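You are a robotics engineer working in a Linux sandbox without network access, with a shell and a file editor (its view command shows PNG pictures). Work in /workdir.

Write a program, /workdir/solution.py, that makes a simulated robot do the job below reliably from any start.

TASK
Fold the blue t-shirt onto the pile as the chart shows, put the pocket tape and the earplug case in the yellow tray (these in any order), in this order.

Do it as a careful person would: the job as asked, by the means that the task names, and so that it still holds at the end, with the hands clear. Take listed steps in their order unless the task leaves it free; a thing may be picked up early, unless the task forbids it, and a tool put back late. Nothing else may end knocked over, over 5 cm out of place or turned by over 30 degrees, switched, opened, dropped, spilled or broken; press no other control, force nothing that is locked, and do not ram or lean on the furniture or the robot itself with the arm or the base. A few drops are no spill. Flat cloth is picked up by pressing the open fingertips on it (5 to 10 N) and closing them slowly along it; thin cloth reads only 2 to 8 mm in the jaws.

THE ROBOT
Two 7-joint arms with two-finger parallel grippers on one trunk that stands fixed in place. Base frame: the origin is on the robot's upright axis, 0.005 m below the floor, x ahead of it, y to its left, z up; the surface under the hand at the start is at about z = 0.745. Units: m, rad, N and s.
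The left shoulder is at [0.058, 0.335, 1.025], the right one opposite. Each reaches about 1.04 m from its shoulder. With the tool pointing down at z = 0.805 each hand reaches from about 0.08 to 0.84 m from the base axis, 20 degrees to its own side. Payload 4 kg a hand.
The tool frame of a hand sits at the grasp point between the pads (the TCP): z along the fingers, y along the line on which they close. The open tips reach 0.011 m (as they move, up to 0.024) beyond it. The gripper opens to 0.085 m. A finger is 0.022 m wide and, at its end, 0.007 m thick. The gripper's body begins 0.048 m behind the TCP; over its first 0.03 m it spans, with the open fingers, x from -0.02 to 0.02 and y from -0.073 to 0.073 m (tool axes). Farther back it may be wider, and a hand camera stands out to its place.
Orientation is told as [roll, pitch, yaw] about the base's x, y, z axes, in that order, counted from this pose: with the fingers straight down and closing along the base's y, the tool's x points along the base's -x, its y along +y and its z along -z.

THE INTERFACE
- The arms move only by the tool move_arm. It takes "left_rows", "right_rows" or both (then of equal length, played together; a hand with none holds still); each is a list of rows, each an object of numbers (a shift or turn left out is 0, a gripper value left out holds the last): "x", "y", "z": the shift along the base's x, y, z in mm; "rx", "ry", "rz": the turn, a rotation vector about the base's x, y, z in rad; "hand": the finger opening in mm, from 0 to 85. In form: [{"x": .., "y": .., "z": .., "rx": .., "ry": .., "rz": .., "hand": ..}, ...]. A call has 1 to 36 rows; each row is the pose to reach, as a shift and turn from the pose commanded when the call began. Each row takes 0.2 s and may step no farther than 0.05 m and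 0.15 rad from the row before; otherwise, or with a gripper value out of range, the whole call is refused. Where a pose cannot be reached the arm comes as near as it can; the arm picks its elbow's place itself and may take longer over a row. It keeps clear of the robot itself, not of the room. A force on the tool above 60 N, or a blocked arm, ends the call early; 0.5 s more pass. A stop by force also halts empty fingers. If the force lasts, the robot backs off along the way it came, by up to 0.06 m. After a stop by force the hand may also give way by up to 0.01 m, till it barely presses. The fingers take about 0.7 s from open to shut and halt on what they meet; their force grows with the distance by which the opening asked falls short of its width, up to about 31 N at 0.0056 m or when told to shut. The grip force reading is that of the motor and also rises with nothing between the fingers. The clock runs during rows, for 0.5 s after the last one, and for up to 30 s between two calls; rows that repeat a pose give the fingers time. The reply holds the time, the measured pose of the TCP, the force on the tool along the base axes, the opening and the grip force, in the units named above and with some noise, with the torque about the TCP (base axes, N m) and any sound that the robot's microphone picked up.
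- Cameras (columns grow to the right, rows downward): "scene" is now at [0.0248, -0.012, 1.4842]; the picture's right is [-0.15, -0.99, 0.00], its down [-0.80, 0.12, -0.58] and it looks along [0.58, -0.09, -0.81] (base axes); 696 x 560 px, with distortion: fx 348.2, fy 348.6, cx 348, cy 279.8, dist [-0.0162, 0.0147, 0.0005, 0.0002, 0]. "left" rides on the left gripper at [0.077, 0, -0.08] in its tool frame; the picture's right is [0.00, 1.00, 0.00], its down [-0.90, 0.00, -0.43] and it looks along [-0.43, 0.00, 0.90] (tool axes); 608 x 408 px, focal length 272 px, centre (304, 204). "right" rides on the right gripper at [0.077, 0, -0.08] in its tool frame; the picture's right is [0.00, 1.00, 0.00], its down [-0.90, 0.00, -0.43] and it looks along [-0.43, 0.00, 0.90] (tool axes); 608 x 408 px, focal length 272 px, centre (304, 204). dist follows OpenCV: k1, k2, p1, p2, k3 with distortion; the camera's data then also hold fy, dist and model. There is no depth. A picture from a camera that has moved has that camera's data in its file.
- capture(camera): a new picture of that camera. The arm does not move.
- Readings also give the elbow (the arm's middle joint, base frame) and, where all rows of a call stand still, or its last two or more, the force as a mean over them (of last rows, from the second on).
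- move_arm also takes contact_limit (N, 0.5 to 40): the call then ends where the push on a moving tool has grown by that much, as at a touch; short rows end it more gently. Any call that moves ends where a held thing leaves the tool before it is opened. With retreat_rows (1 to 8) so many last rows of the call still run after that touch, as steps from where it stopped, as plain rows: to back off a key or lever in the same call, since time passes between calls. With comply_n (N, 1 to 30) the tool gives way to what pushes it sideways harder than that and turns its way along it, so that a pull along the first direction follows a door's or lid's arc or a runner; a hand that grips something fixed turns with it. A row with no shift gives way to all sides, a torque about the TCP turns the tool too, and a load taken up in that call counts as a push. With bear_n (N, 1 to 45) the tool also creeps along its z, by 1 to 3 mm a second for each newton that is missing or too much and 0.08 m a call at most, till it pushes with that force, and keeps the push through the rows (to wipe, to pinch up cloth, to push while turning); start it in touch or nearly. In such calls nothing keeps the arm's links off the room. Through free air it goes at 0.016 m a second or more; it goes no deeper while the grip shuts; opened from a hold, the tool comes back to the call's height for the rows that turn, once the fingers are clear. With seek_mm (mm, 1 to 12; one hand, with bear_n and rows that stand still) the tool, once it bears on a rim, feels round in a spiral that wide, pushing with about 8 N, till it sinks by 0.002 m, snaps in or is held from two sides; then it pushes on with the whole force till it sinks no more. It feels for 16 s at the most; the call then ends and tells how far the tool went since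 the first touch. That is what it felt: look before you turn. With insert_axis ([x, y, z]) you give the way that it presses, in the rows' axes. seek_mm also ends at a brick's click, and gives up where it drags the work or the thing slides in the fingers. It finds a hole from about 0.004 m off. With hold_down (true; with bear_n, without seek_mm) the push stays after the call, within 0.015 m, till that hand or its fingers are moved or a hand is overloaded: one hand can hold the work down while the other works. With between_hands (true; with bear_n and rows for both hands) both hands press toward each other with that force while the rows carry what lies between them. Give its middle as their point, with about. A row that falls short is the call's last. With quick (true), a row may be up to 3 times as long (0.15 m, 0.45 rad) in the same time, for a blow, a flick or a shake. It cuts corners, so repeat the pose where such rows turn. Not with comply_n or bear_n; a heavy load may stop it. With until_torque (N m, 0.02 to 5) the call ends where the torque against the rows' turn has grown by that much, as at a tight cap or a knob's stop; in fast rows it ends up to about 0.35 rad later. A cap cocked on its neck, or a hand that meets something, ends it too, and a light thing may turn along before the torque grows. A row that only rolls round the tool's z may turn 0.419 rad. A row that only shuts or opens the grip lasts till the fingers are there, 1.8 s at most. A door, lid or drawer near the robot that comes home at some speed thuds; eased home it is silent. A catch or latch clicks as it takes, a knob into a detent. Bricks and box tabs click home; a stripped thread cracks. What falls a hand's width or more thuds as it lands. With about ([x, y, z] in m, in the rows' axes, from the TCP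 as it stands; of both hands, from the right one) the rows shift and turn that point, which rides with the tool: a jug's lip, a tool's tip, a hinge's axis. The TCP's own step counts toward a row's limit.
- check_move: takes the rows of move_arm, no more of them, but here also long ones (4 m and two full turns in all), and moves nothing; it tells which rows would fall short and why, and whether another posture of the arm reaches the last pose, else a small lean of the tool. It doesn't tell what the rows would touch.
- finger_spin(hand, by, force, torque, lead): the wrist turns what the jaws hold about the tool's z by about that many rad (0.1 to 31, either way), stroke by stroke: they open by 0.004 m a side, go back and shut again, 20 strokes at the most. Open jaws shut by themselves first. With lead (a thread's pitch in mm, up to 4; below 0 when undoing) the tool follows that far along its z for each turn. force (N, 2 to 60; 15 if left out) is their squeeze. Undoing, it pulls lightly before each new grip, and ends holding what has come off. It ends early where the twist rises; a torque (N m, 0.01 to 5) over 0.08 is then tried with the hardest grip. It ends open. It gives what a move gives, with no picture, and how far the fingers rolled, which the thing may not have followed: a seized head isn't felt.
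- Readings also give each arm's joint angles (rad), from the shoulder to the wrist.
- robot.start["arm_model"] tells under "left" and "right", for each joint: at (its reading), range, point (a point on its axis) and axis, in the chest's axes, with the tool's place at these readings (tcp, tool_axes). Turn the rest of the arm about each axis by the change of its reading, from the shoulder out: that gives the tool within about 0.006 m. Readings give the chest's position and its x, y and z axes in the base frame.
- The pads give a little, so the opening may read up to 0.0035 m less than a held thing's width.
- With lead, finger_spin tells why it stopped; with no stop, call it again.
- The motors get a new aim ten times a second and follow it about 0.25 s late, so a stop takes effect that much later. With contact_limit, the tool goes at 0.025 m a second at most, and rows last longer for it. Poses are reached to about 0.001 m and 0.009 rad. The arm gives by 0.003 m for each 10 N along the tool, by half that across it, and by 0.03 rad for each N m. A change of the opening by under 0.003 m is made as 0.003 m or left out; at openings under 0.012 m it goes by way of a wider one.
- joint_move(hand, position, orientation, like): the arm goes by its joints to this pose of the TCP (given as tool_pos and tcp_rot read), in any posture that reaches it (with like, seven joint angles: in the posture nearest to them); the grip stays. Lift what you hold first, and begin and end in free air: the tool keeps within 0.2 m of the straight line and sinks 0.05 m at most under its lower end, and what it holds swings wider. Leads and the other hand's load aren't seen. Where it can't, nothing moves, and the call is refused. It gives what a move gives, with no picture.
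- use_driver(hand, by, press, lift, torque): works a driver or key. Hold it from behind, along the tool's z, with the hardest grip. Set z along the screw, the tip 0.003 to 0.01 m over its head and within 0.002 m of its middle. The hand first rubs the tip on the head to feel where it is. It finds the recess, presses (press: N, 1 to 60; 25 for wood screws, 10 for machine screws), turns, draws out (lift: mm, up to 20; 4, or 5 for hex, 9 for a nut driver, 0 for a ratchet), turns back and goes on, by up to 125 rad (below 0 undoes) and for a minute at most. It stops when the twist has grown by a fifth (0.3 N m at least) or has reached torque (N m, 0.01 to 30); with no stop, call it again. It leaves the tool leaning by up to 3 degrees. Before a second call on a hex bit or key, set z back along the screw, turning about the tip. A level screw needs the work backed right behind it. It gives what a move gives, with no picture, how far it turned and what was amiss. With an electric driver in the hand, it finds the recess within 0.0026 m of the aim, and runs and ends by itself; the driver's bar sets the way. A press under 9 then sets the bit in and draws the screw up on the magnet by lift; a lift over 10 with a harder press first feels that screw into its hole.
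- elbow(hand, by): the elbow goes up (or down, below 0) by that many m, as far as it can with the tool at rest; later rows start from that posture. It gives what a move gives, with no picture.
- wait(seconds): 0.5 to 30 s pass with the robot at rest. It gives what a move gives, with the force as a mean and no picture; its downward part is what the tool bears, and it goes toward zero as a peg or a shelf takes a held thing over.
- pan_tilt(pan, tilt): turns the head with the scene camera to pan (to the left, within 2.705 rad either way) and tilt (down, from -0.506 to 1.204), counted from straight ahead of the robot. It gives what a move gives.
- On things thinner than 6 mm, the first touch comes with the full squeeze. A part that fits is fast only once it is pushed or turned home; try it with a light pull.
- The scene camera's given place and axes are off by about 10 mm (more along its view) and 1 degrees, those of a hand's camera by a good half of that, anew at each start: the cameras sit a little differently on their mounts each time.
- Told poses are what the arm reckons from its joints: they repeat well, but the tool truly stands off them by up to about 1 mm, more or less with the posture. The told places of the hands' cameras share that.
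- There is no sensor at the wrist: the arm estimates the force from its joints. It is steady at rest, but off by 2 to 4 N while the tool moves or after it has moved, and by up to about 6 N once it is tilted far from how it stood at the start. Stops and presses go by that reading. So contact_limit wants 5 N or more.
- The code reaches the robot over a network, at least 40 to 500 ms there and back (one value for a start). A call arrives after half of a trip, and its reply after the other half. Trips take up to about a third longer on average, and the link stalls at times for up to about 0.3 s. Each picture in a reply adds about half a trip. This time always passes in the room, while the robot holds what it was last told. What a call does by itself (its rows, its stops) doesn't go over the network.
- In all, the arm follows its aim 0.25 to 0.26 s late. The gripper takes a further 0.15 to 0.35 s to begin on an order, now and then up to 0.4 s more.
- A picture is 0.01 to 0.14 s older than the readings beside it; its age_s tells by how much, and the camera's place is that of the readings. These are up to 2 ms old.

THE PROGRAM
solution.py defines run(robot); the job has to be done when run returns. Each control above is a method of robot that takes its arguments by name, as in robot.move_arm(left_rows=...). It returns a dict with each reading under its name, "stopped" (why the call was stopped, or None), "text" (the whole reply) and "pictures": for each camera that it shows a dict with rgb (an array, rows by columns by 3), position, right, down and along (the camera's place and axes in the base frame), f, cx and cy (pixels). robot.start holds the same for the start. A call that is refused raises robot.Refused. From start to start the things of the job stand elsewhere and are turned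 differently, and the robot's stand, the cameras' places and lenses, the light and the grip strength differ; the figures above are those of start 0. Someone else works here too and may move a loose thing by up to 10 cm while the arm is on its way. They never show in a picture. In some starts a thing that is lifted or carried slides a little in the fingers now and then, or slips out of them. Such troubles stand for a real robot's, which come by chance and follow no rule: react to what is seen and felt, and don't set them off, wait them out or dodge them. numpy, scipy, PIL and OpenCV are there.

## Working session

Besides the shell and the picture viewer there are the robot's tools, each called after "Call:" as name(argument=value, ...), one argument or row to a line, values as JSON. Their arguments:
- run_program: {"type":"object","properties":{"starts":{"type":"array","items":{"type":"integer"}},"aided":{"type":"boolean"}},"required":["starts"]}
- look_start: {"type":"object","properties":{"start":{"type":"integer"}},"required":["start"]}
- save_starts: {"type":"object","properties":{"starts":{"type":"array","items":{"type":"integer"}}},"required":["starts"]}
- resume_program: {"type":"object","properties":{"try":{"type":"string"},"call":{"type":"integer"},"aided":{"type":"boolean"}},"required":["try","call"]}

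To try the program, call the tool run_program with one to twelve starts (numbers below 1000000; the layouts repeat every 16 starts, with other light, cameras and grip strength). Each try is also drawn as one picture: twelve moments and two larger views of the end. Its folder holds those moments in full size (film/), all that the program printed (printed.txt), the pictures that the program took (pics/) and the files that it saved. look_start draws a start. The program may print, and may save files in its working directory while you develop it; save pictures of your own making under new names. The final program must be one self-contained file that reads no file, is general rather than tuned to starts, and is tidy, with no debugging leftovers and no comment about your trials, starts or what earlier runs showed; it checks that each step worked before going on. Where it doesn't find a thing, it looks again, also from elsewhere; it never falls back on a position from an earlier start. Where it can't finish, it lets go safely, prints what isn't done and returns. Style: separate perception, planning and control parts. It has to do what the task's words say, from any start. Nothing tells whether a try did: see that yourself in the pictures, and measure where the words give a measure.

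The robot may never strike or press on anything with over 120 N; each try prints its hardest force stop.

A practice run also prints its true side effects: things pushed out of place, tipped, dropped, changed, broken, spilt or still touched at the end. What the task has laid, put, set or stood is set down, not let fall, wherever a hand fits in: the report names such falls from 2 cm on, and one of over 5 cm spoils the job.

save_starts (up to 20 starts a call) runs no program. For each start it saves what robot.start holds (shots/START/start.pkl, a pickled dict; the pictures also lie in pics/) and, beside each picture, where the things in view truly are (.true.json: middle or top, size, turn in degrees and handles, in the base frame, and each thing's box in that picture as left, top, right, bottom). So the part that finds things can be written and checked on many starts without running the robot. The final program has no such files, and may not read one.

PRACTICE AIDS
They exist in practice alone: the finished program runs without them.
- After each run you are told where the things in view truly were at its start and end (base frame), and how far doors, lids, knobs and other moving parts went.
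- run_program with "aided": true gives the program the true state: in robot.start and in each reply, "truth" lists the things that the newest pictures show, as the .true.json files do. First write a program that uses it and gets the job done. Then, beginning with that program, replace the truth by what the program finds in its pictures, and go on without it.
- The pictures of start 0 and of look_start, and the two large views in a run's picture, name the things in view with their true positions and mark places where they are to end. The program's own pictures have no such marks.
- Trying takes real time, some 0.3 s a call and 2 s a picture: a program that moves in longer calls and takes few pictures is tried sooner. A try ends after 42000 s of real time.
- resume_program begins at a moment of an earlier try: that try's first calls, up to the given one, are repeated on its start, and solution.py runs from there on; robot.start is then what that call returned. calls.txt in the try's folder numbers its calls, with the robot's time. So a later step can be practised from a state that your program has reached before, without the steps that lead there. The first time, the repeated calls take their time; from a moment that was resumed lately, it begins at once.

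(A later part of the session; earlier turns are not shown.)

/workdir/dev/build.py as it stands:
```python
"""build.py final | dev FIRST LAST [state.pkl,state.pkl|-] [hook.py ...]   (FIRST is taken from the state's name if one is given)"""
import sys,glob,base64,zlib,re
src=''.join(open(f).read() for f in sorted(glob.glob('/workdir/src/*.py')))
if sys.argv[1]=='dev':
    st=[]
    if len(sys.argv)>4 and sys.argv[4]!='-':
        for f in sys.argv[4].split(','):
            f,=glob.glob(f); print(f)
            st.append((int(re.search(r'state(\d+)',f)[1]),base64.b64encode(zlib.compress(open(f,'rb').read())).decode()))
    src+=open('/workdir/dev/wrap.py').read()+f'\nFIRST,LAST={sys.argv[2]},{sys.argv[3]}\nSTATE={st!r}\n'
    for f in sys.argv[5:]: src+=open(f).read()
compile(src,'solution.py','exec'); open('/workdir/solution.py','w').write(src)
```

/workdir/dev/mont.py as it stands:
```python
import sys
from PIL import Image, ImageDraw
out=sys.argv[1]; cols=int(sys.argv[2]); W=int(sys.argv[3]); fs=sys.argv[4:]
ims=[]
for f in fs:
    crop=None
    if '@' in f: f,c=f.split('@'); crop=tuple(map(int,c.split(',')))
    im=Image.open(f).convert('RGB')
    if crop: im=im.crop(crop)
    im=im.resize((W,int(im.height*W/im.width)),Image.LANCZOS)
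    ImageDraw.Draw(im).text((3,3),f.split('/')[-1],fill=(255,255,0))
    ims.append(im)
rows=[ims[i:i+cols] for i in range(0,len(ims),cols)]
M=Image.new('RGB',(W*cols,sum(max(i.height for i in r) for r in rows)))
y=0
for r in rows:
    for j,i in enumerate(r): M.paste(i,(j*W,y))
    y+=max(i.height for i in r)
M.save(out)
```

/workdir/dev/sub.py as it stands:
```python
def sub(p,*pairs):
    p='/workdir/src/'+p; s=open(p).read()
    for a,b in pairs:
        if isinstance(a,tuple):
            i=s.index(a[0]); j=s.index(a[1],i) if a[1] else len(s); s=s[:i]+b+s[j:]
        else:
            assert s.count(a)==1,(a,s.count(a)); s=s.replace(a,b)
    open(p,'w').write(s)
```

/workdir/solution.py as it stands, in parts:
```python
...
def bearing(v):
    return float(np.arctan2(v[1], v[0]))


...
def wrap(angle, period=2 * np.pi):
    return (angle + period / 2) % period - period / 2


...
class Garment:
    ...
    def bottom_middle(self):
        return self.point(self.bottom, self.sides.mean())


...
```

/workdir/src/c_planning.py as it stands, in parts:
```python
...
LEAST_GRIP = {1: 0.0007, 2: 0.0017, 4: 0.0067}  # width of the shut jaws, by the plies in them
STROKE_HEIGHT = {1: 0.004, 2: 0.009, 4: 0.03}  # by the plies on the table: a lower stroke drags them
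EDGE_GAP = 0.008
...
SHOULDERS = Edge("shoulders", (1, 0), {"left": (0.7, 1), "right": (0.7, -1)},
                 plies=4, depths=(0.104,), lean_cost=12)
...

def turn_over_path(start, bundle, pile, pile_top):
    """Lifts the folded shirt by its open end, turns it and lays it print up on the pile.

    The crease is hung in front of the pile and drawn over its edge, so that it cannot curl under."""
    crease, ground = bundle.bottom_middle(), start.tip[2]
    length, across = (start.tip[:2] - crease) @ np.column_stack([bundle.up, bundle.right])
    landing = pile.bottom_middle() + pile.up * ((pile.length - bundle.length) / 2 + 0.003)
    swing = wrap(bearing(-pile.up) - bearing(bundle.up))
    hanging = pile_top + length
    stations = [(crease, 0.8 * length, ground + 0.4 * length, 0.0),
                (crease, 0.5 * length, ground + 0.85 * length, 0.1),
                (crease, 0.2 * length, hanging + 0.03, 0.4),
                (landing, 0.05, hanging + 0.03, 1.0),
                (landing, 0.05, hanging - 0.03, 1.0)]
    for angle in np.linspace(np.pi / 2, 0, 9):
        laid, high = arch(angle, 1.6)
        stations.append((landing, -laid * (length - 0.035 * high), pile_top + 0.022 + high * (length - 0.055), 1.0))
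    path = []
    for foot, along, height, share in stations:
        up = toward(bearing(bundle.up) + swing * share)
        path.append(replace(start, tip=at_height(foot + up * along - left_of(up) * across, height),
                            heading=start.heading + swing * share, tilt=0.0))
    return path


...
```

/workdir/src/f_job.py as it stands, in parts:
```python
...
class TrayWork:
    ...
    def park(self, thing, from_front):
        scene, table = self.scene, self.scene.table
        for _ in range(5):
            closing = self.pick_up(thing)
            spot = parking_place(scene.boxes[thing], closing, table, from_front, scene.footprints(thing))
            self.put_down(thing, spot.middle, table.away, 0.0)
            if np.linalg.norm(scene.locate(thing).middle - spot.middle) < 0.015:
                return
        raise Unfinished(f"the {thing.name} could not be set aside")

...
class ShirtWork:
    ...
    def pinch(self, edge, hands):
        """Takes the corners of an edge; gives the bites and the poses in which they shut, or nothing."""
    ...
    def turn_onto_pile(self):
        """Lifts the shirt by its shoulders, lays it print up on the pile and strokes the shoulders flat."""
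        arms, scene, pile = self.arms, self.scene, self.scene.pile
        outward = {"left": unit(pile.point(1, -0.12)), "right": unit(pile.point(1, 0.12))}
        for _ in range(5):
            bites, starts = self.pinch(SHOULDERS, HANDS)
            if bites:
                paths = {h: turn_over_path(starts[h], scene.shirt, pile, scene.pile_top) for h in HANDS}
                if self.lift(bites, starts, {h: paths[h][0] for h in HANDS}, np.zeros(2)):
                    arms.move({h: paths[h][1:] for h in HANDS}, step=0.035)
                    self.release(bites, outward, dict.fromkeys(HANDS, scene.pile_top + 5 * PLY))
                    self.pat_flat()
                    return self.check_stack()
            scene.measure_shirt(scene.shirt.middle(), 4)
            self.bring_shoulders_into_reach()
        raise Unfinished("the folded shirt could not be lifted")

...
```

View /tmp/b.png

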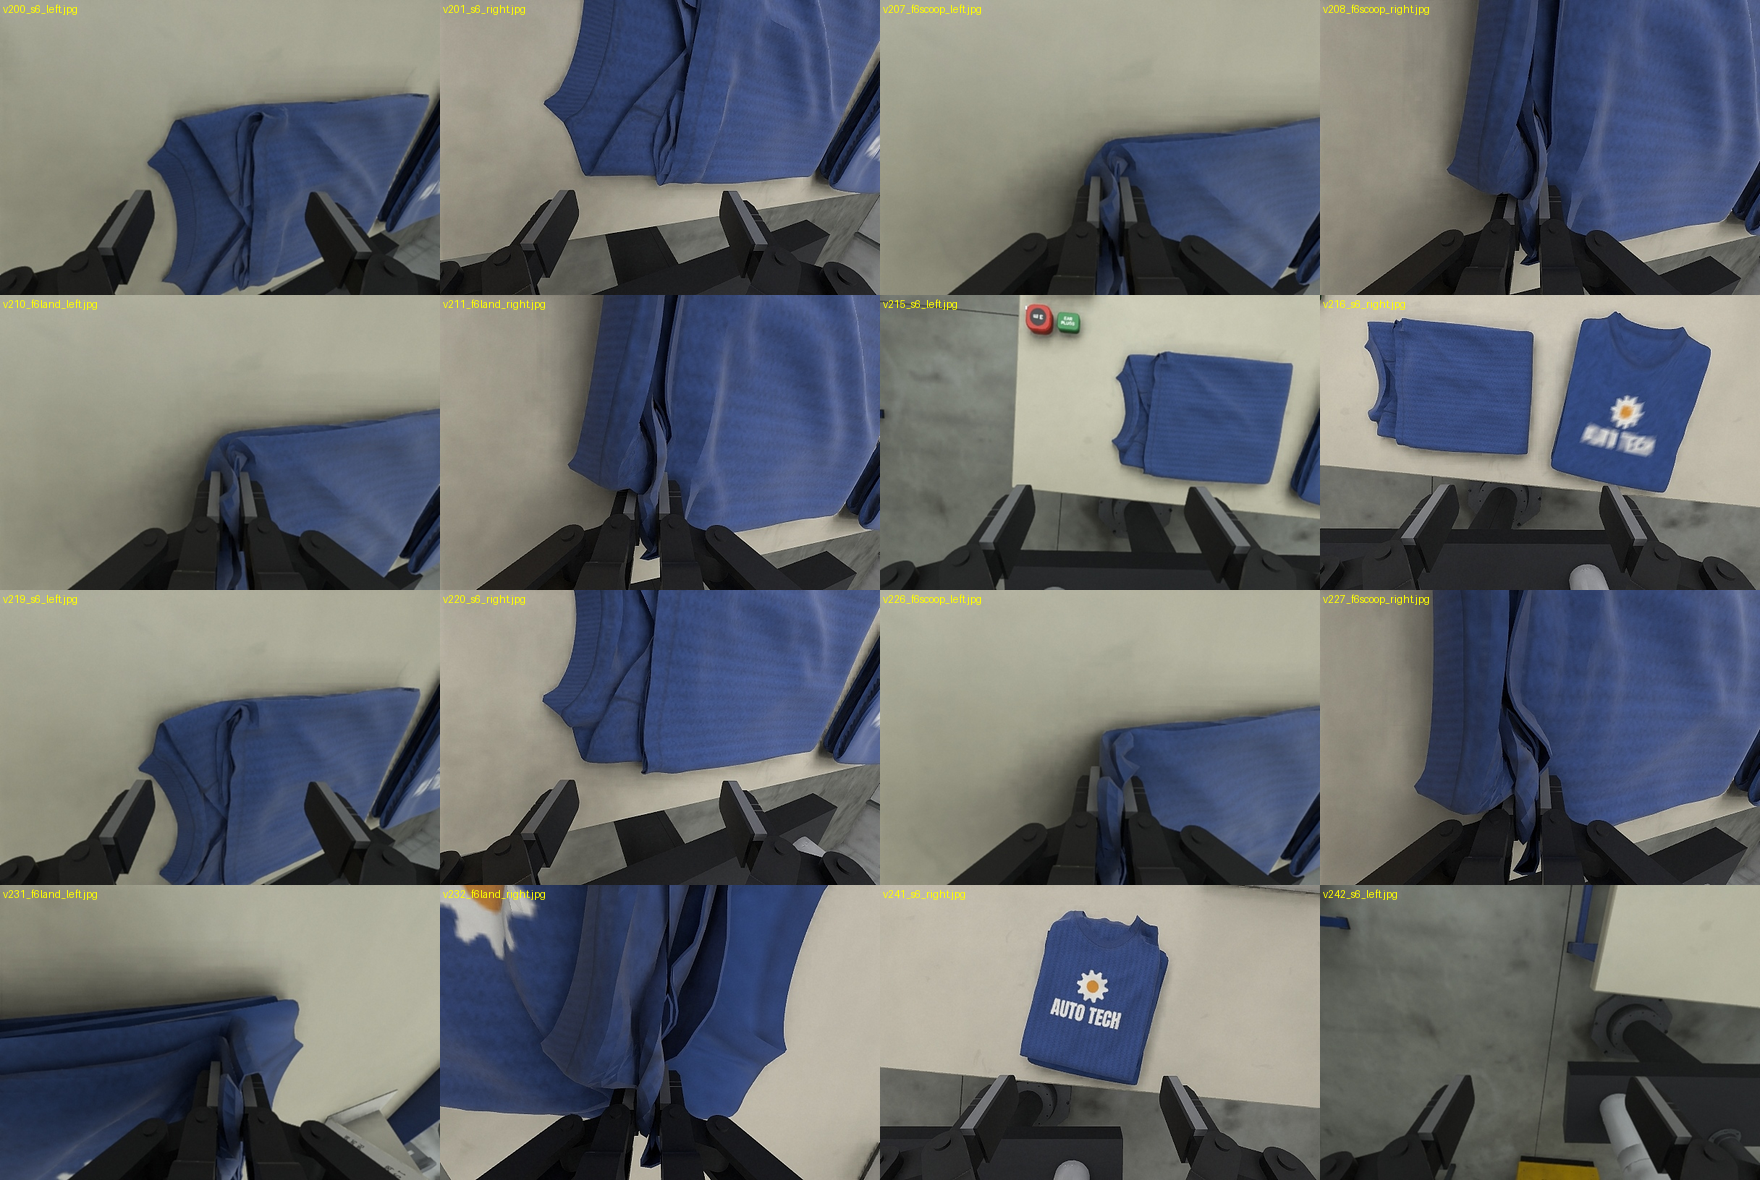

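```bash
cd /workdir && python3 - <<'E'
exec(open('dev/sub.py').read())
sub('c_planning.py',
 ('4: 0.03}','4: 0.036}'),
 ('''def turn_over_path(start, bundle, pile, pile_top):
''','''def crease_landing(bundle, pile):
    """Where the crease has to come down for the folded shirt to lie in the middle of the pile."""
    return pile.bottom_middle() + pile.up * ((pile.length - bundle.length) / 2 + 0.003)


def turn_over_path(start, bundle, landing, collar_side, pile_top):
'''),
 ('''    landing = pile.bottom_middle() + pile.up * ((pile.length - bundle.length) / 2 + 0.003)
    swing = wrap(bearing(-pile.up) - bearing(bundle.up))
''','''    swing = wrap(bearing(-collar_side) - bearing(bundle.up))
'''))
sub('f_job.py',
 ('turn_over_path(starts[h], scene.shirt, pile, scene.pile_top)','turn_over_path(starts[h], scene.shirt, landing, pile.up, scene.pile_top)'),
 ('''        for _ in range(5):
            bites, starts = self.pinch(SHOULDERS''','''        landing = crease_landing(scene.shirt, pile)
        for _ in range(5):
            bites, starts = self.pinch(SHOULDERS'''))
E
python3 dev/build.py final && wc solution.py && python3 - <<'E'
import ast,re
s=open('/workdir/solution.py').read(); t=ast.parse(s)
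names=[n.name for n in ast.walk(t) if isinstance(n,(ast.FunctionDef,ast.ClassDef))]
for n in t.body:
    if isinstance(n,ast.Assign): names+=[x.id for tg in n.targets for x in ast.walk(tg) if isinstance(x,ast.Name)]
    if isinstance(n,(ast.Import,ast.ImportFrom)): names+=[a.asname or a.name for a in n.names]
print('unused',[n for n in set(names) if len(re.findall(r'\b'+n+r'\b',s))<2])
import builtins
stored={x.id for x in ast.walk(t) if isinstance(x,ast.Name) and isinstance(x.ctx,ast.Store)}|set(names)|{a.arg for a in ast.walk(t) if isinstance(a,ast.arg)}
print('undefined',{x.id for x in ast.walk(t) if isinstance(x,ast.Name)}-stored-set(dir(builtins)))
for f in ast.walk(t):
    if isinstance(f,ast.FunctionDef):
        st={x.id for x in ast.walk(f) if isinstance(x,ast.Name) and isinstance(x.ctx,ast.Store)}|{a.arg for a in f.args.args}
        ld={x.id for x in ast.walk(f) if isinstance(x,ast.Name) and isinstance(x.ctx,ast.Load)}
        if st-ld-{'_','self'}: print(f.name,st-ld)
print([i+1 for i,l in enumerate(s.split('\n')) if len(l)>121])
E
grep -n "#" solution.py | grep -v "====" ; grep -n "truth\|open(" solution.py
```

```text
 1522  8474 73466 solution.py
unused []
undefined {'trouble'}
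[]
66:# Perception: from pictures to outlines and places in the base frame
413:# Planning: grips, paths and free places, from geometry alone
420:LEAST_GRIP = {1: 0.0007, 2: 0.0017, 4: 0.0067}  # width of the shut jaws, by the plies in them
421:STROKE_HEIGHT = {1: 0.004, 2: 0.009, 4: 0.036}  # by the plies on the table: a lower stroke drags them
564:SAG = 0.009  # what the near fold loses because its edge hangs slack while it is drawn
565:HEM_SETBACK = 0.064  # behind the shoulders: the hem creeps forward when the shirt is turned over
824:# Control: moving the hands, touching and looking
1021:# Looking about: where to hold the cameras, and what is known of the table
1158:# The job: each step looks, plans, acts and checks
```

Call:
run_program(
  starts=[64,65,66,67,68,69,70,71,72,73,74,75],
)

```text
start 64: the program ran to its end; ended at 605 s after 256 calls; force stops 0; side effects: none; picture: runs/030_start64/film.png
truly, at the start (base frame, m): blue t-shirt middle [0.732, -0.195, 0.75], its own corners (two of the hem, then the upper outer ends) [[0.981, -0.563, 0.75], [0.484, -0.563, 0.75], [0.37, -0.013, 0.749], [1.094, -0.013, 0.749]], the middle of its top edge [0.732, 0.118, 0.749], 100% lying open; pocket tape middle [0.387, 0.184, 0.761], turned -173.0 degrees; yellow tray top [0.537, 0.229, 0.752], turned -90.0 degrees; earplug case middle [0.394, 0.355, 0.758], turned 70.0 degrees; yellow tray middle [0.537, 0.229, 0.763], turned -90.0 degrees
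truly, at the end (base frame, m): blue t-shirt middle [0.548, -0.748, 0.798], its own corners (two of the hem, then the upper outer ends) [[0.681, -0.69, 0.796], [0.653, -0.839, 0.8], [0.562, -0.677, 0.81], [0.586, -0.813, 0.796]], the middle of its top edge [0.729, -0.735, 0.789], 29% lying open; pocket tape middle [0.501, 0.228, 0.765], turned 180.0 degrees; yellow tray top [0.536, 0.228, 0.752], turned -90.0 degrees; earplug case middle [0.571, 0.228, 0.762], turned 0.0 degrees; folded t-shirt middle [0.569, -0.743, 0.777], turned -85.0 degrees; folded t-shirt middle [0.585, -0.741, 0.757], turned -87.0 degrees

start 65: the program ran to its end; ended at 534 s after 259 calls; force stops 0; side effects: none; picture: runs/030_start65/film.png
truly, at the start (base frame, m): blue t-shirt middle [0.723, -0.247, 0.74], its own corners (two of the hem, then the upper outer ends) [[0.937, -0.636, 0.739], [0.441, -0.591, 0.739], [0.379, -0.033, 0.739], [1.1, -0.099, 0.739]], the middle of its top edge [0.751, 0.064, 0.739], 100% lying open; pocket tape middle [0.423, 0.203, 0.751], turned -82.0 degrees; yellow tray top [0.567, 0.193, 0.742], turned -95.0 degrees; earplug case middle [0.411, 0.288, 0.748], turned -131.0 degrees; yellow tray middle [0.567, 0.193, 0.753], turned -95.0 degrees
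truly, at the end (base frame, m): blue t-shirt middle [0.511, -0.782, 0.789], its own corners (two of the hem, then the upper outer ends) [[0.644, -0.774, 0.793], [0.636, -0.843, 0.793], [0.554, -0.712, 0.804], [0.525, -0.869, 0.786]], the middle of its top edge [0.683, -0.808, 0.778], 27% lying open; pocket tape middle [0.536, 0.197, 0.755], turned -9.0 degrees; yellow tray top [0.567, 0.194, 0.742], turned -95.0 degrees; earplug case middle [0.604, 0.192, 0.752], turned 175.0 degrees; folded t-shirt middle [0.526, -0.779, 0.767], turned -101.0 degrees; folded t-shirt middle [0.541, -0.792, 0.747], turned -103.0 degrees

start 66: the program ran to its end; ended at 550 s after 264 calls; force stops 0; side effects: none; picture: runs/030_start66/film.png
truly, at the start (base frame, m): blue t-shirt middle [0.692, -0.173, 0.742], its own corners (two of the hem, then the upper outer ends) [[0.978, -0.513, 0.741], [0.483, -0.565, 0.741], [0.313, -0.03, 0.741], [1.033, 0.045, 0.741]], the middle of its top edge [0.659, 0.138, 0.741], 100% lying open; pocket tape middle [0.325, 0.132, 0.752], turned -55.0 degrees; yellow tray top [0.454, 0.229, 0.743], turned -84.0 degrees; earplug case middle [0.308, 0.324, 0.749], turned -105.0 degrees; yellow tray middle [0.454, 0.229, 0.754], turned -84.0 degrees
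truly, at the end (base frame, m): blue t-shirt middle [0.568, -0.752, 0.79], its own corners (two of the hem, then the upper outer ends) [[0.692, -0.681, 0.792], [0.692, -0.828, 0.791], [0.578, -0.687, 0.802], [0.599, -0.813, 0.788]], the middle of its top edge [0.743, -0.698, 0.78], 28% lying open; pocket tape middle [0.428, 0.228, 0.756], turned 5.0 degrees; yellow tray top [0.459, 0.229, 0.743], turned -85.0 degrees; earplug case middle [0.493, 0.233, 0.753], turned -176.0 degrees; folded t-shirt middle [0.597, -0.739, 0.769], turned -79.0 degrees; folded t-shirt middle [0.613, -0.734, 0.748], turned -81.0 degrees; yellow tray middle [0.459, 0.229, 0.754], turned -85.0 degrees

start 67: the program ran to its end; ended at 639 s after 293 calls; force stops 0; side effects: none; picture: runs/030_start67/film.png
truly, at the start (base frame, m): blue t-shirt middle [0.739, -0.257, 0.736], its own corners (two of the hem, then the upper outer ends) [[0.997, -0.617, 0.735], [0.5, -0.63, 0.735], [0.372, -0.084, 0.735], [1.096, -0.065, 0.735]], the middle of its top edge [0.731, 0.056, 0.735], 100% lying open; pocket tape middle [0.382, 0.165, 0.746], turned -97.0 degrees; yellow tray top [0.533, 0.163, 0.737], turned -89.0 degrees; earplug case middle [0.39, 0.321, 0.743], turned 120.0 degrees; yellow tray middle [0.533, 0.163, 0.748], turned -89.0 degrees
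truly, at the end (base frame, m): blue t-shirt middle [0.552, -0.847, 0.784], its own corners (two of the hem, then the upper outer ends) [[0.683, -0.768, 0.783], [0.67, -0.939, 0.792], [0.563, -0.785, 0.796], [0.605, -0.905, 0.785]], the middle of its top edge [0.732, -0.81, 0.774], 29% lying open; pocket tape middle [0.498, 0.162, 0.75], turned 91.0 degrees; yellow tray top [0.532, 0.162, 0.737], turned -88.0 degrees; earplug case middle [0.566, 0.163, 0.747], turned -178.0 degrees

start 68: the program ran to its end; ended at 514 s after 245 calls; force stops 0; side effects: none; picture: runs/030_start68/film.png
truly, at the start (base frame, m): blue t-shirt middle [0.759, -0.153, 0.744], its own corners (two of the hem, then the upper outer ends) [[1.018, -0.513, 0.744], [0.521, -0.527, 0.744], [0.392, 0.019, 0.743], [1.116, 0.04, 0.743]], the middle of its top edge [0.75, 0.16, 0.744], 100% lying open; pocket tape middle [0.455, 0.119, 0.755], turned -89.0 degrees; yellow tray top [0.552, 0.266, 0.746], turned -88.0 degrees; earplug case middle [0.497, 0.417, 0.752], turned -22.0 degrees; yellow tray middle [0.552, 0.266, 0.757], turned -88.0 degrees
truly, at the end (base frame, m): blue t-shirt middle [0.555, -0.696, 0.792], its own corners (two of the hem, then the upper outer ends) [[0.688, -0.685, 0.794], [0.671, -0.735, 0.789], [0.602, -0.62, 0.795], [0.604, -0.781, 0.791]], the middle of its top edge [0.739, -0.693, 0.783], 27% lying open; pocket tape middle [0.522, 0.262, 0.759], turned 4.0 degrees; yellow tray top [0.551, 0.264, 0.746], turned -88.0 degrees; earplug case middle [0.587, 0.264, 0.756], turned 2.0 degrees; folded t-shirt middle [0.574, -0.696, 0.771], turned -88.0 degrees; folded t-shirt middle [0.591, -0.699, 0.751], turned -90.0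 degrees; yellow tray middle [0.551, 0.264, 0.757], turned -88.0 degrees

start 69: the program ran to its end; ended at 538 s after 255 calls; force stops 0; side effects: none; picture: runs/030_start69/film.png
truly, at the start (base frame, m): blue t-shirt middle [0.683, -0.281, 0.738], its own corners (two of the hem, then the upper outer ends) [[0.932, -0.647, 0.738], [0.435, -0.649, 0.738], [0.32, -0.1, 0.737], [1.044, -0.097, 0.737]], the middle of its top edge [0.682, 0.032, 0.738], 100% lying open; pocket tape middle [0.359, 0.125, 0.749], turned -89.0 degrees; yellow tray top [0.486, 0.143, 0.74], turned -90.0 degrees; earplug case middle [0.395, 0.287, 0.746], turned -93.0 degrees; yellow tray middle [0.486, 0.143, 0.751], turned -90.0 degrees
truly, at the end (base frame, m): blue t-shirt middle [0.484, -0.855, 0.786], its own corners (two of the hem, then the upper outer ends) [[0.611, -0.787, 0.791], [0.605, -0.928, 0.794], [0.489, -0.786, 0.793], [0.531, -0.912, 0.799]], the middle of its top edge [0.66, -0.826, 0.777], 28% lying open; pocket tape middle [0.454, 0.14, 0.753], turned 2.0 degrees; yellow tray top [0.485, 0.141, 0.74], turned -90.0 degrees; earplug case middle [0.52, 0.141, 0.75], turned 0.0 degrees; folded t-shirt middle [0.496, -0.84, 0.765], turned -81.0 degrees

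start 70: the program ran to its end; ended at 512 s after 259 calls; force stops 0; side effects: none; picture: runs/030_start70/film.png
truly, at the start (base frame, m): blue t-shirt middle [0.732, -0.152, 0.746], its own corners (two of the hem, then the upper outer ends) [[0.99, -0.514, 0.746], [0.492, -0.526, 0.746], [0.366, 0.021, 0.746], [1.09, 0.039, 0.745]], the middle of its top edge [0.725, 0.161, 0.746], 100% lying open; pocket tape middle [0.396, 0.403, 0.757], turned 95.0 degrees; yellow tray top [0.527, 0.268, 0.748], turned -89.0 degrees; earplug case middle [0.382, 0.235, 0.754], turned -47.0 degrees; yellow tray middle [0.527, 0.268, 0.759], turned -89.0 degrees
truly, at the end (base frame, m): blue t-shirt middle [0.553, -0.735, 0.795], its own corners (two of the hem, then the upper outer ends) [[0.681, -0.661, 0.797], [0.672, -0.818, 0.795], [0.583, -0.664, 0.8], [0.597, -0.811, 0.794]], the middle of its top edge [0.729, -0.709, 0.795], 27% lying open; pocket tape middle [0.499, 0.267, 0.761], turned 2.0 degrees; yellow tray top [0.527, 0.268, 0.748], turned -88.0 degrees; earplug case middle [0.564, 0.269, 0.758], turned 2.0 degrees; folded t-shirt middle [0.585, -0.733, 0.774], turned -87.0 degrees; folded t-shirt middle [0.598, -0.735, 0.753], turned -89.0 degrees; yellow tray middle [0.527, 0.268, 0.759], turned -88.0 degrees

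start 71: the program ran to its end; ended at 576 s after 282 calls; force stops 0; side effects: none; picture: runs/030_start71/film.png
truly, at the start (base frame, m): blue t-shirt middle [0.683, -0.25, 0.747], its own corners (two of the hem, then the upper outer ends) [[0.912, -0.63, 0.747], [0.415, -0.604, 0.747], [0.331, -0.049, 0.746], [1.054, -0.087, 0.746]], the middle of its top edge [0.699, 0.063, 0.747], 100% lying open; pocket tape middle [0.365, 0.161, 0.758], turned 124.0 degrees; yellow tray top [0.51, 0.185, 0.749], turned -93.0 degrees; earplug case middle [0.355, 0.285, 0.755], turned 135.0 degrees; yellow tray middle [0.51, 0.185, 0.76], turned -93.0 degrees
truly, at the end (base frame, m): blue t-shirt middle [0.466, -0.83, 0.795], its own corners (two of the hem, then the upper outer ends) [[0.603, -0.771, 0.797], [0.608, -0.894, 0.795], [0.485, -0.755, 0.806], [0.512, -0.906, 0.794]], the middle of its top edge [0.635, -0.791, 0.786], 28% lying open; pocket tape middle [0.474, 0.188, 0.762], turned 176.0 degrees; yellow tray top [0.511, 0.185, 0.749], turned -94.0 degrees; earplug case middle [0.544, 0.184, 0.759], turned 176.0 degrees; folded t-shirt middle [0.493, -0.824, 0.774], turned -84.0 degrees; folded t-shirt middle [0.509, -0.818, 0.754], turned -85.0 degrees

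start 72: the program ran to its end; ended at 562 s after 259 calls; force stops 0; side effects: none; picture: runs/030_start72/film.png
truly, at the start (base frame, m): blue t-shirt middle [0.668, -0.274, 0.739], its own corners (two of the hem, then the upper outer ends) [[0.882, -0.663, 0.738], [0.387, -0.618, 0.738], [0.324, -0.06, 0.738], [1.045, -0.126, 0.738]], the middle of its top edge [0.696, 0.037, 0.738], 100% lying open; pocket tape middle [0.405, 0.045, 0.75], turned -56.0 degrees; yellow tray top [0.512, 0.166, 0.741], turned -95.0 degrees; earplug case middle [0.422, 0.3, 0.747], turned -6.0 degrees; yellow tray middle [0.512, 0.166, 0.752], turned -95.0 degrees
truly, at the end (base frame, m): blue t-shirt middle [0.48, -0.811, 0.787], its own corners (two of the hem, then the upper outer ends) [[0.613, -0.784, 0.786], [0.604, -0.846, 0.784], [0.509, -0.74, 0.79], [0.533, -0.892, 0.785]], the middle of its top edge [0.664, -0.8, 0.777], 27% lying open; pocket tape middle [0.481, 0.168, 0.754], turned -5.0 degrees; yellow tray top [0.512, 0.165, 0.741], turned -95.0 degrees; earplug case middle [0.546, 0.161, 0.751], turned -5.0 degrees; folded t-shirt middle [0.504, -0.814, 0.766], turned -89.0 degrees; folded t-shirt middle [0.52, -0.811, 0.746], turned -91.0 degrees

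start 73: the program ran to its end; ended at 530 s after 266 calls; force stops 0; side effects: none; picture: runs/030_start73/film.png
truly, at the start (base frame, m): blue t-shirt middle [0.7, -0.165, 0.75], its own corners (two of the hem, then the upper outer ends) [[0.971, -0.516, 0.749], [0.474, -0.547, 0.749], [0.328, -0.005, 0.749], [1.051, 0.039, 0.749]], the middle of its top edge [0.681, 0.148, 0.749], 100% lying open; pocket tape middle [0.357, 0.099, 0.761], turned -52.0 degrees; yellow tray top [0.48, 0.247, 0.752], turned -87.0 degrees; earplug case middle [0.383, 0.372, 0.758], turned -9.0 degrees; yellow tray middle [0.48, 0.247, 0.763], turned -87.0 degrees
truly, at the end (base frame, m): blue t-shirt middle [0.555, -0.745, 0.798], its own corners (two of the hem, then the upper outer ends) [[0.696, -0.693, 0.796], [0.642, -0.864, 0.8], [0.567, -0.685, 0.809], [0.593, -0.802, 0.802]], the middle of its top edge [0.738, -0.731, 0.788], 28% lying open; pocket tape middle [0.447, 0.245, 0.765], turned 6.0 degrees; yellow tray top [0.479, 0.247, 0.752], turned -87.0 degrees; earplug case middle [0.514, 0.248, 0.762], turned 3.0 degrees; folded t-shirt middle [0.586, -0.738, 0.777], turned -90.0 degrees; folded t-shirt middle [0.603, -0.746, 0.757], turned -92.0 degrees; yellow tray middle [0.479, 0.247, 0.763], turned -87.0 degrees

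start 74: the program ran to its end; ended at 455 s after 237 calls; force stops 0; side effects: none; picture: runs/030_start74/film.png
truly, at the start (base frame, m): blue t-shirt middle [0.769, -0.189, 0.736], its own corners (two of the hem, then the upper outer ends) [[1.022, -0.554, 0.736], [0.524, -0.559, 0.736], [0.406, -0.011, 0.735], [1.13, -0.003, 0.735]], the middle of its top edge [0.766, 0.124, 0.736], 100% lying open; pocket tape middle [0.483, 0.115, 0.747], turned -98.0 degrees; yellow tray top [0.57, 0.234, 0.738], turned -89.0 degrees; earplug case middle [0.405, 0.309, 0.744], turned -103.0 degrees; yellow tray middle [0.57, 0.234, 0.749], turned -89.0 degrees
truly, at the end (base frame, m): blue t-shirt middle [0.597, -0.755, 0.785], its own corners (two of the hem, then the upper outer ends) [[0.753, -0.707, 0.782], [0.68, -0.868, 0.789], [0.609, -0.702, 0.794], [0.624, -0.824, 0.788]], the middle of its top edge [0.773, -0.787, 0.78], 28% lying open; pocket tape middle [0.54, 0.231, 0.751], turned 1.0 degrees; yellow tray top [0.569, 0.232, 0.738], turned -90.0 degrees; earplug case middle [0.606, 0.231, 0.748], turned 180.0 degrees; folded t-shirt middle [0.612, -0.748, 0.763], turned -102.0 degrees

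start 75: the program ran to its end; ended at 551 s after 275 calls; force stops 0; side effects: none; picture: runs/030_start75/film.png
truly, at the start (base frame, m): blue t-shirt middle [0.726, -0.307, 0.738], its own corners (two of the hem, then the upper outer ends) [[0.956, -0.686, 0.737], [0.459, -0.662, 0.737], [0.373, -0.107, 0.737], [1.097, -0.143, 0.737]], the middle of its top edge [0.742, 0.006, 0.737], 100% lying open; pocket tape middle [0.385, 0.092, 0.748], turned -77.0 degrees; yellow tray top [0.552, 0.127, 0.739], turned -93.0 degrees; earplug case middle [0.43, 0.203, 0.745], turned 146.0 degrees; yellow tray middle [0.552, 0.127, 0.75], turned -93.0 degrees
truly, at the end (base frame, m): blue t-shirt middle [0.514, -0.857, 0.786], its own corners (two of the hem, then the upper outer ends) [[0.618, -0.818, 0.783], [0.553, -0.927, 0.783], [0.582, -0.814, 0.787], [0.517, -0.932, 0.796]], the middle of its top edge [0.697, -0.865, 0.737], 28% lying open; pocket tape middle [0.52, 0.129, 0.752], turned -2.0 degrees; yellow tray top [0.552, 0.127, 0.739], turned -92.0 degrees; earplug case middle [0.586, 0.126, 0.749], turned 178.0 degrees; folded t-shirt middle [0.495, -0.842, 0.765], turned -102.0 degrees
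Not done: folding the shirt onto the pile: the shirt does not lie square on the pile.
```

```bash
cd /workdir; cp -r src old/src_v8; cp solution.py old/solution_030.py; ls runs/030_start75 runs/030_start75/pics runs/030_start75/film; cat runs/030_start75/calls.txt | cut -c1-160 | sed -n 100,230p
```

```text
runs/030_start75:
calls.txt
film
film.png
pics
printed.txt
solution.py

runs/030_start75/film:
00_0s.png
01_21s.png
02_51s.png
03_86s.png
04_109s.png
05_140s.png
06_176s.png
07_224s.png
08_280s.png
09_376s.png
10_467s.png
11_551s.png

runs/030_start75/pics:
000_left.json
000_left.png
000_right.json
000_right.png
000_scene.json
000_scene.png
005_scene.json
005_scene.png
007_right.json
007_right.png
017_left.json
017_left.png
018_right.json
018_right.png
020_left.json
020_left.png
021_right.json
021_right.png
024_right.json
024_right.png
031_right.json
031_right.png
035_left.json
035_left.png
038_left.json
038_left.png
040_left.json
040_left.png
042_left.json
042_left.png
052_left.json
052_left.png
055_left.json
055_left.png
058_left.json
058_left.png
066_left.json
066_left.png
069_left.json
069_left.png
071_left.json
071_left.png
075_left.json
075_left.png
084_left.json
084_left.png
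086_left.json
086_left.png
090_left.json
090_left.png
099_left.json
099_left.png
102_left.json
102_left.png
103_right.json
103_right.png
116_left.json
116_left.png
117_right.json
117_right.png
119_left.json
119_left.png
120_right.json
120_right.png
128_left.json
128_left.png
129_right.json
129_right.png
131_left.json
131_left.png
132_right.json
132_right.png
137_left.json
137_left.png
138_right.json
138_right.png
151_left.json
151_left.png
152_right.json
152_right.png
160_left.json
160_left.png
161_right.json
161_right.png
167_left.json
167_left.png
168_right.json
168_right.png
177_left.json
177_left.png
178_right.json
178_right.png
183_left.json
183_left.png
184_right.json
184_right.png
187_right.json
187_right.png
198_right.json
198_right.png
208_left.json
208_left.png
209_right.json
209_right.png
230_right.json
230_right.png
233_right.json
233_right.png
240_right.json
240_right.png
246_right.json
246_right.png
254_right.json
254_right.png
258_left.json
258_left.png
261_left.json
261_left.png
263_left.json
263_left.png
271_left.json
271_left.png
273_left.json
273_left.png
275_left.json
275_left.png
277_left.json
277_left.png
281_left.json
281_left.png
283_left.json
283_left.png
285_left.json
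285_left.png
288_left.json
288_left.png
297_left.json
297_left.png
299_left.json
299_left.png
301_left.json
301_left.png
303_left.json
303_left.png
306_left.json
306_left.png
313_left.json
313_left.png
315_left.json
315_left.png
318_left.json
318_left.png
100 187.6 s move_arm
101 191.6 s move_arm
102 194.3 s joint_move
103 194.4 s capture
104 194.5 s capture
105 196.4 s move_arm
106 196.5 s capture
107 196.7 s capture
108 200.9 s move_arm
109 204.2 s joint_move
110 205.5 s move_arm
111 205.6 s capture
112 205.7 s capture
113 207.7 s move_arm
114 208.9 s move_arm
115 211.2 s move_arm
116 213.0 s move_arm
117 214.8 s move_arm
118 216.4 s move_arm
119 221.4 s move_arm
120 224.4 s move_arm
121 229.7 s move_arm
122 231.8 s joint_move
123 231.9 s capture
124 232.2 s capture
125 235.9 s move_arm
126 237.3 s move_arm
127 238.5 s move_arm
128 239.7 s move_arm
129 241.9 s move_arm
130 246.0 s move_arm
131 246.1 s capture
132 246.2 s capture
133 249.0 s move_arm
134 250.3 s move_arm
135 254.0 s move_arm
136 255.2 s move_arm
137 255.3 s capture
138 255.4 s capture
139 256.9 s move_arm
140 258.1 s move_arm
141 260.4 s move_arm
142 263.2 s move_arm
143 264.2 s move_arm
144 265.9 s move_arm
145 272.3 s move_arm
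146 272.4 s capture
147 272.5 s capture
148 274.2 s move_arm
149 276.4 s move_arm
150 279.8 s move_arm
151 279.9 s capture
152 280.1 s capture
153 283.4 s move_arm
154 287.5 s move_arm
155 287.6 s capture
156 291.1 s move_arm
157 293.9 s joint_move
158 295.1 s move_arm
159 296.3 s move_arm
160 297.5 s move_arm
161 303.8 s move_arm
162 308.0 s move_arm
163 313.0 s joint_move
164 313.1 s capture
165 317.9 s move_arm
166 322.3 s move_arm
167 326.9 s joint_move
168 331.1 s move_arm
169 333.0 s joint_move
170 334.7 s move_arm
171 334.8 s capture
172 334.9 s capture
173 336.4 s move_arm
174 337.6 s move_arm
175 338.8 s move_arm
176 344.6 s move_arm
177 345.6 s move_arm
178 347.4 s move_arm
179 356.0 s move_arm
180 357.4 s move_arm
181 361.2 s move_arm
182 367.9 s move_arm
183 370.8 s joint_move
184 374.6 s move_arm
185 375.8 s move_arm
186 383.6 s move_arm
187 391.4 s move_arm
188 399.2 s move_arm
189 401.4 s move_arm
190 401.5 s capture
191 402.6 s move_arm
192 403.6 s move_arm
193 403.7 s capture
194 407.7 s move_arm
195 408.9 s move_arm
196 412.9 s move_arm
197 416.5 s move_arm
198 420.8 s move_arm
199 420.9 s capture
200 425.5 s move_arm
201 426.5 s move_arm
202 430.3 s move_arm
203 434.7 s move_arm
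204 438.9 s move_arm
205 439.0 s capture
206 443.1 s move_arm
207 444.3 s move_arm
208 448.3 s move_arm
209 450.9 s move_arm
210 455.3 s move_arm
211 457.9 s joint_move
212 458.0 s capture
213 460.7 s move_arm
214 462.8 s joint_move
215 465.8 s move_arm
216 465.9 s capture
217 467.1 s move_arm
218 467.3 s capture
219 469.2 s move_arm
220 469.3 s capture
221 471.2 s move_arm
222 472.4 s move_arm
223 474.4 s move_arm
224 475.5 s move_arm
225 481.1 s move_arm
226 482.3 s move_arm
227 484.6 s move_arm
228 484.7 s capture
229 485.7 s move_arm
230 485.8 s capture
```

View /workdir/runs/030_start75/film.png

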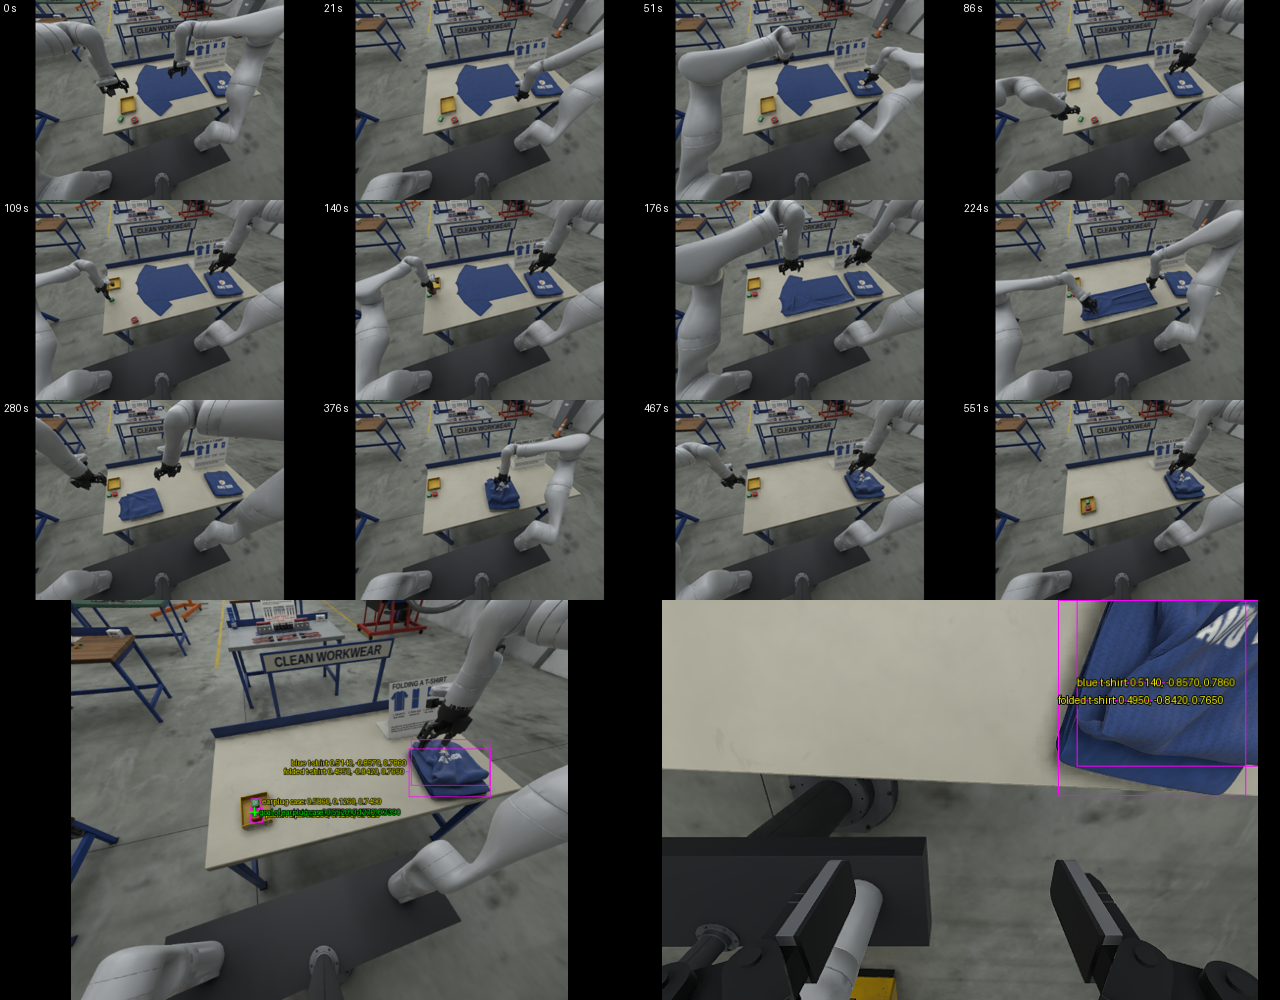

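```bash
cd /workdir && p=runs/030_start75/pics; python3 dev/mont.py /tmp/b.png 3 560 $p/177_left.png $p/178_right.png $p/183_left.png $p/184_right.png $p/198_right.png $p/208_left.png $p/209_right.png $p/230_right.png runs/030_start75/film/09_376s.png
```

```text
(no output)
```

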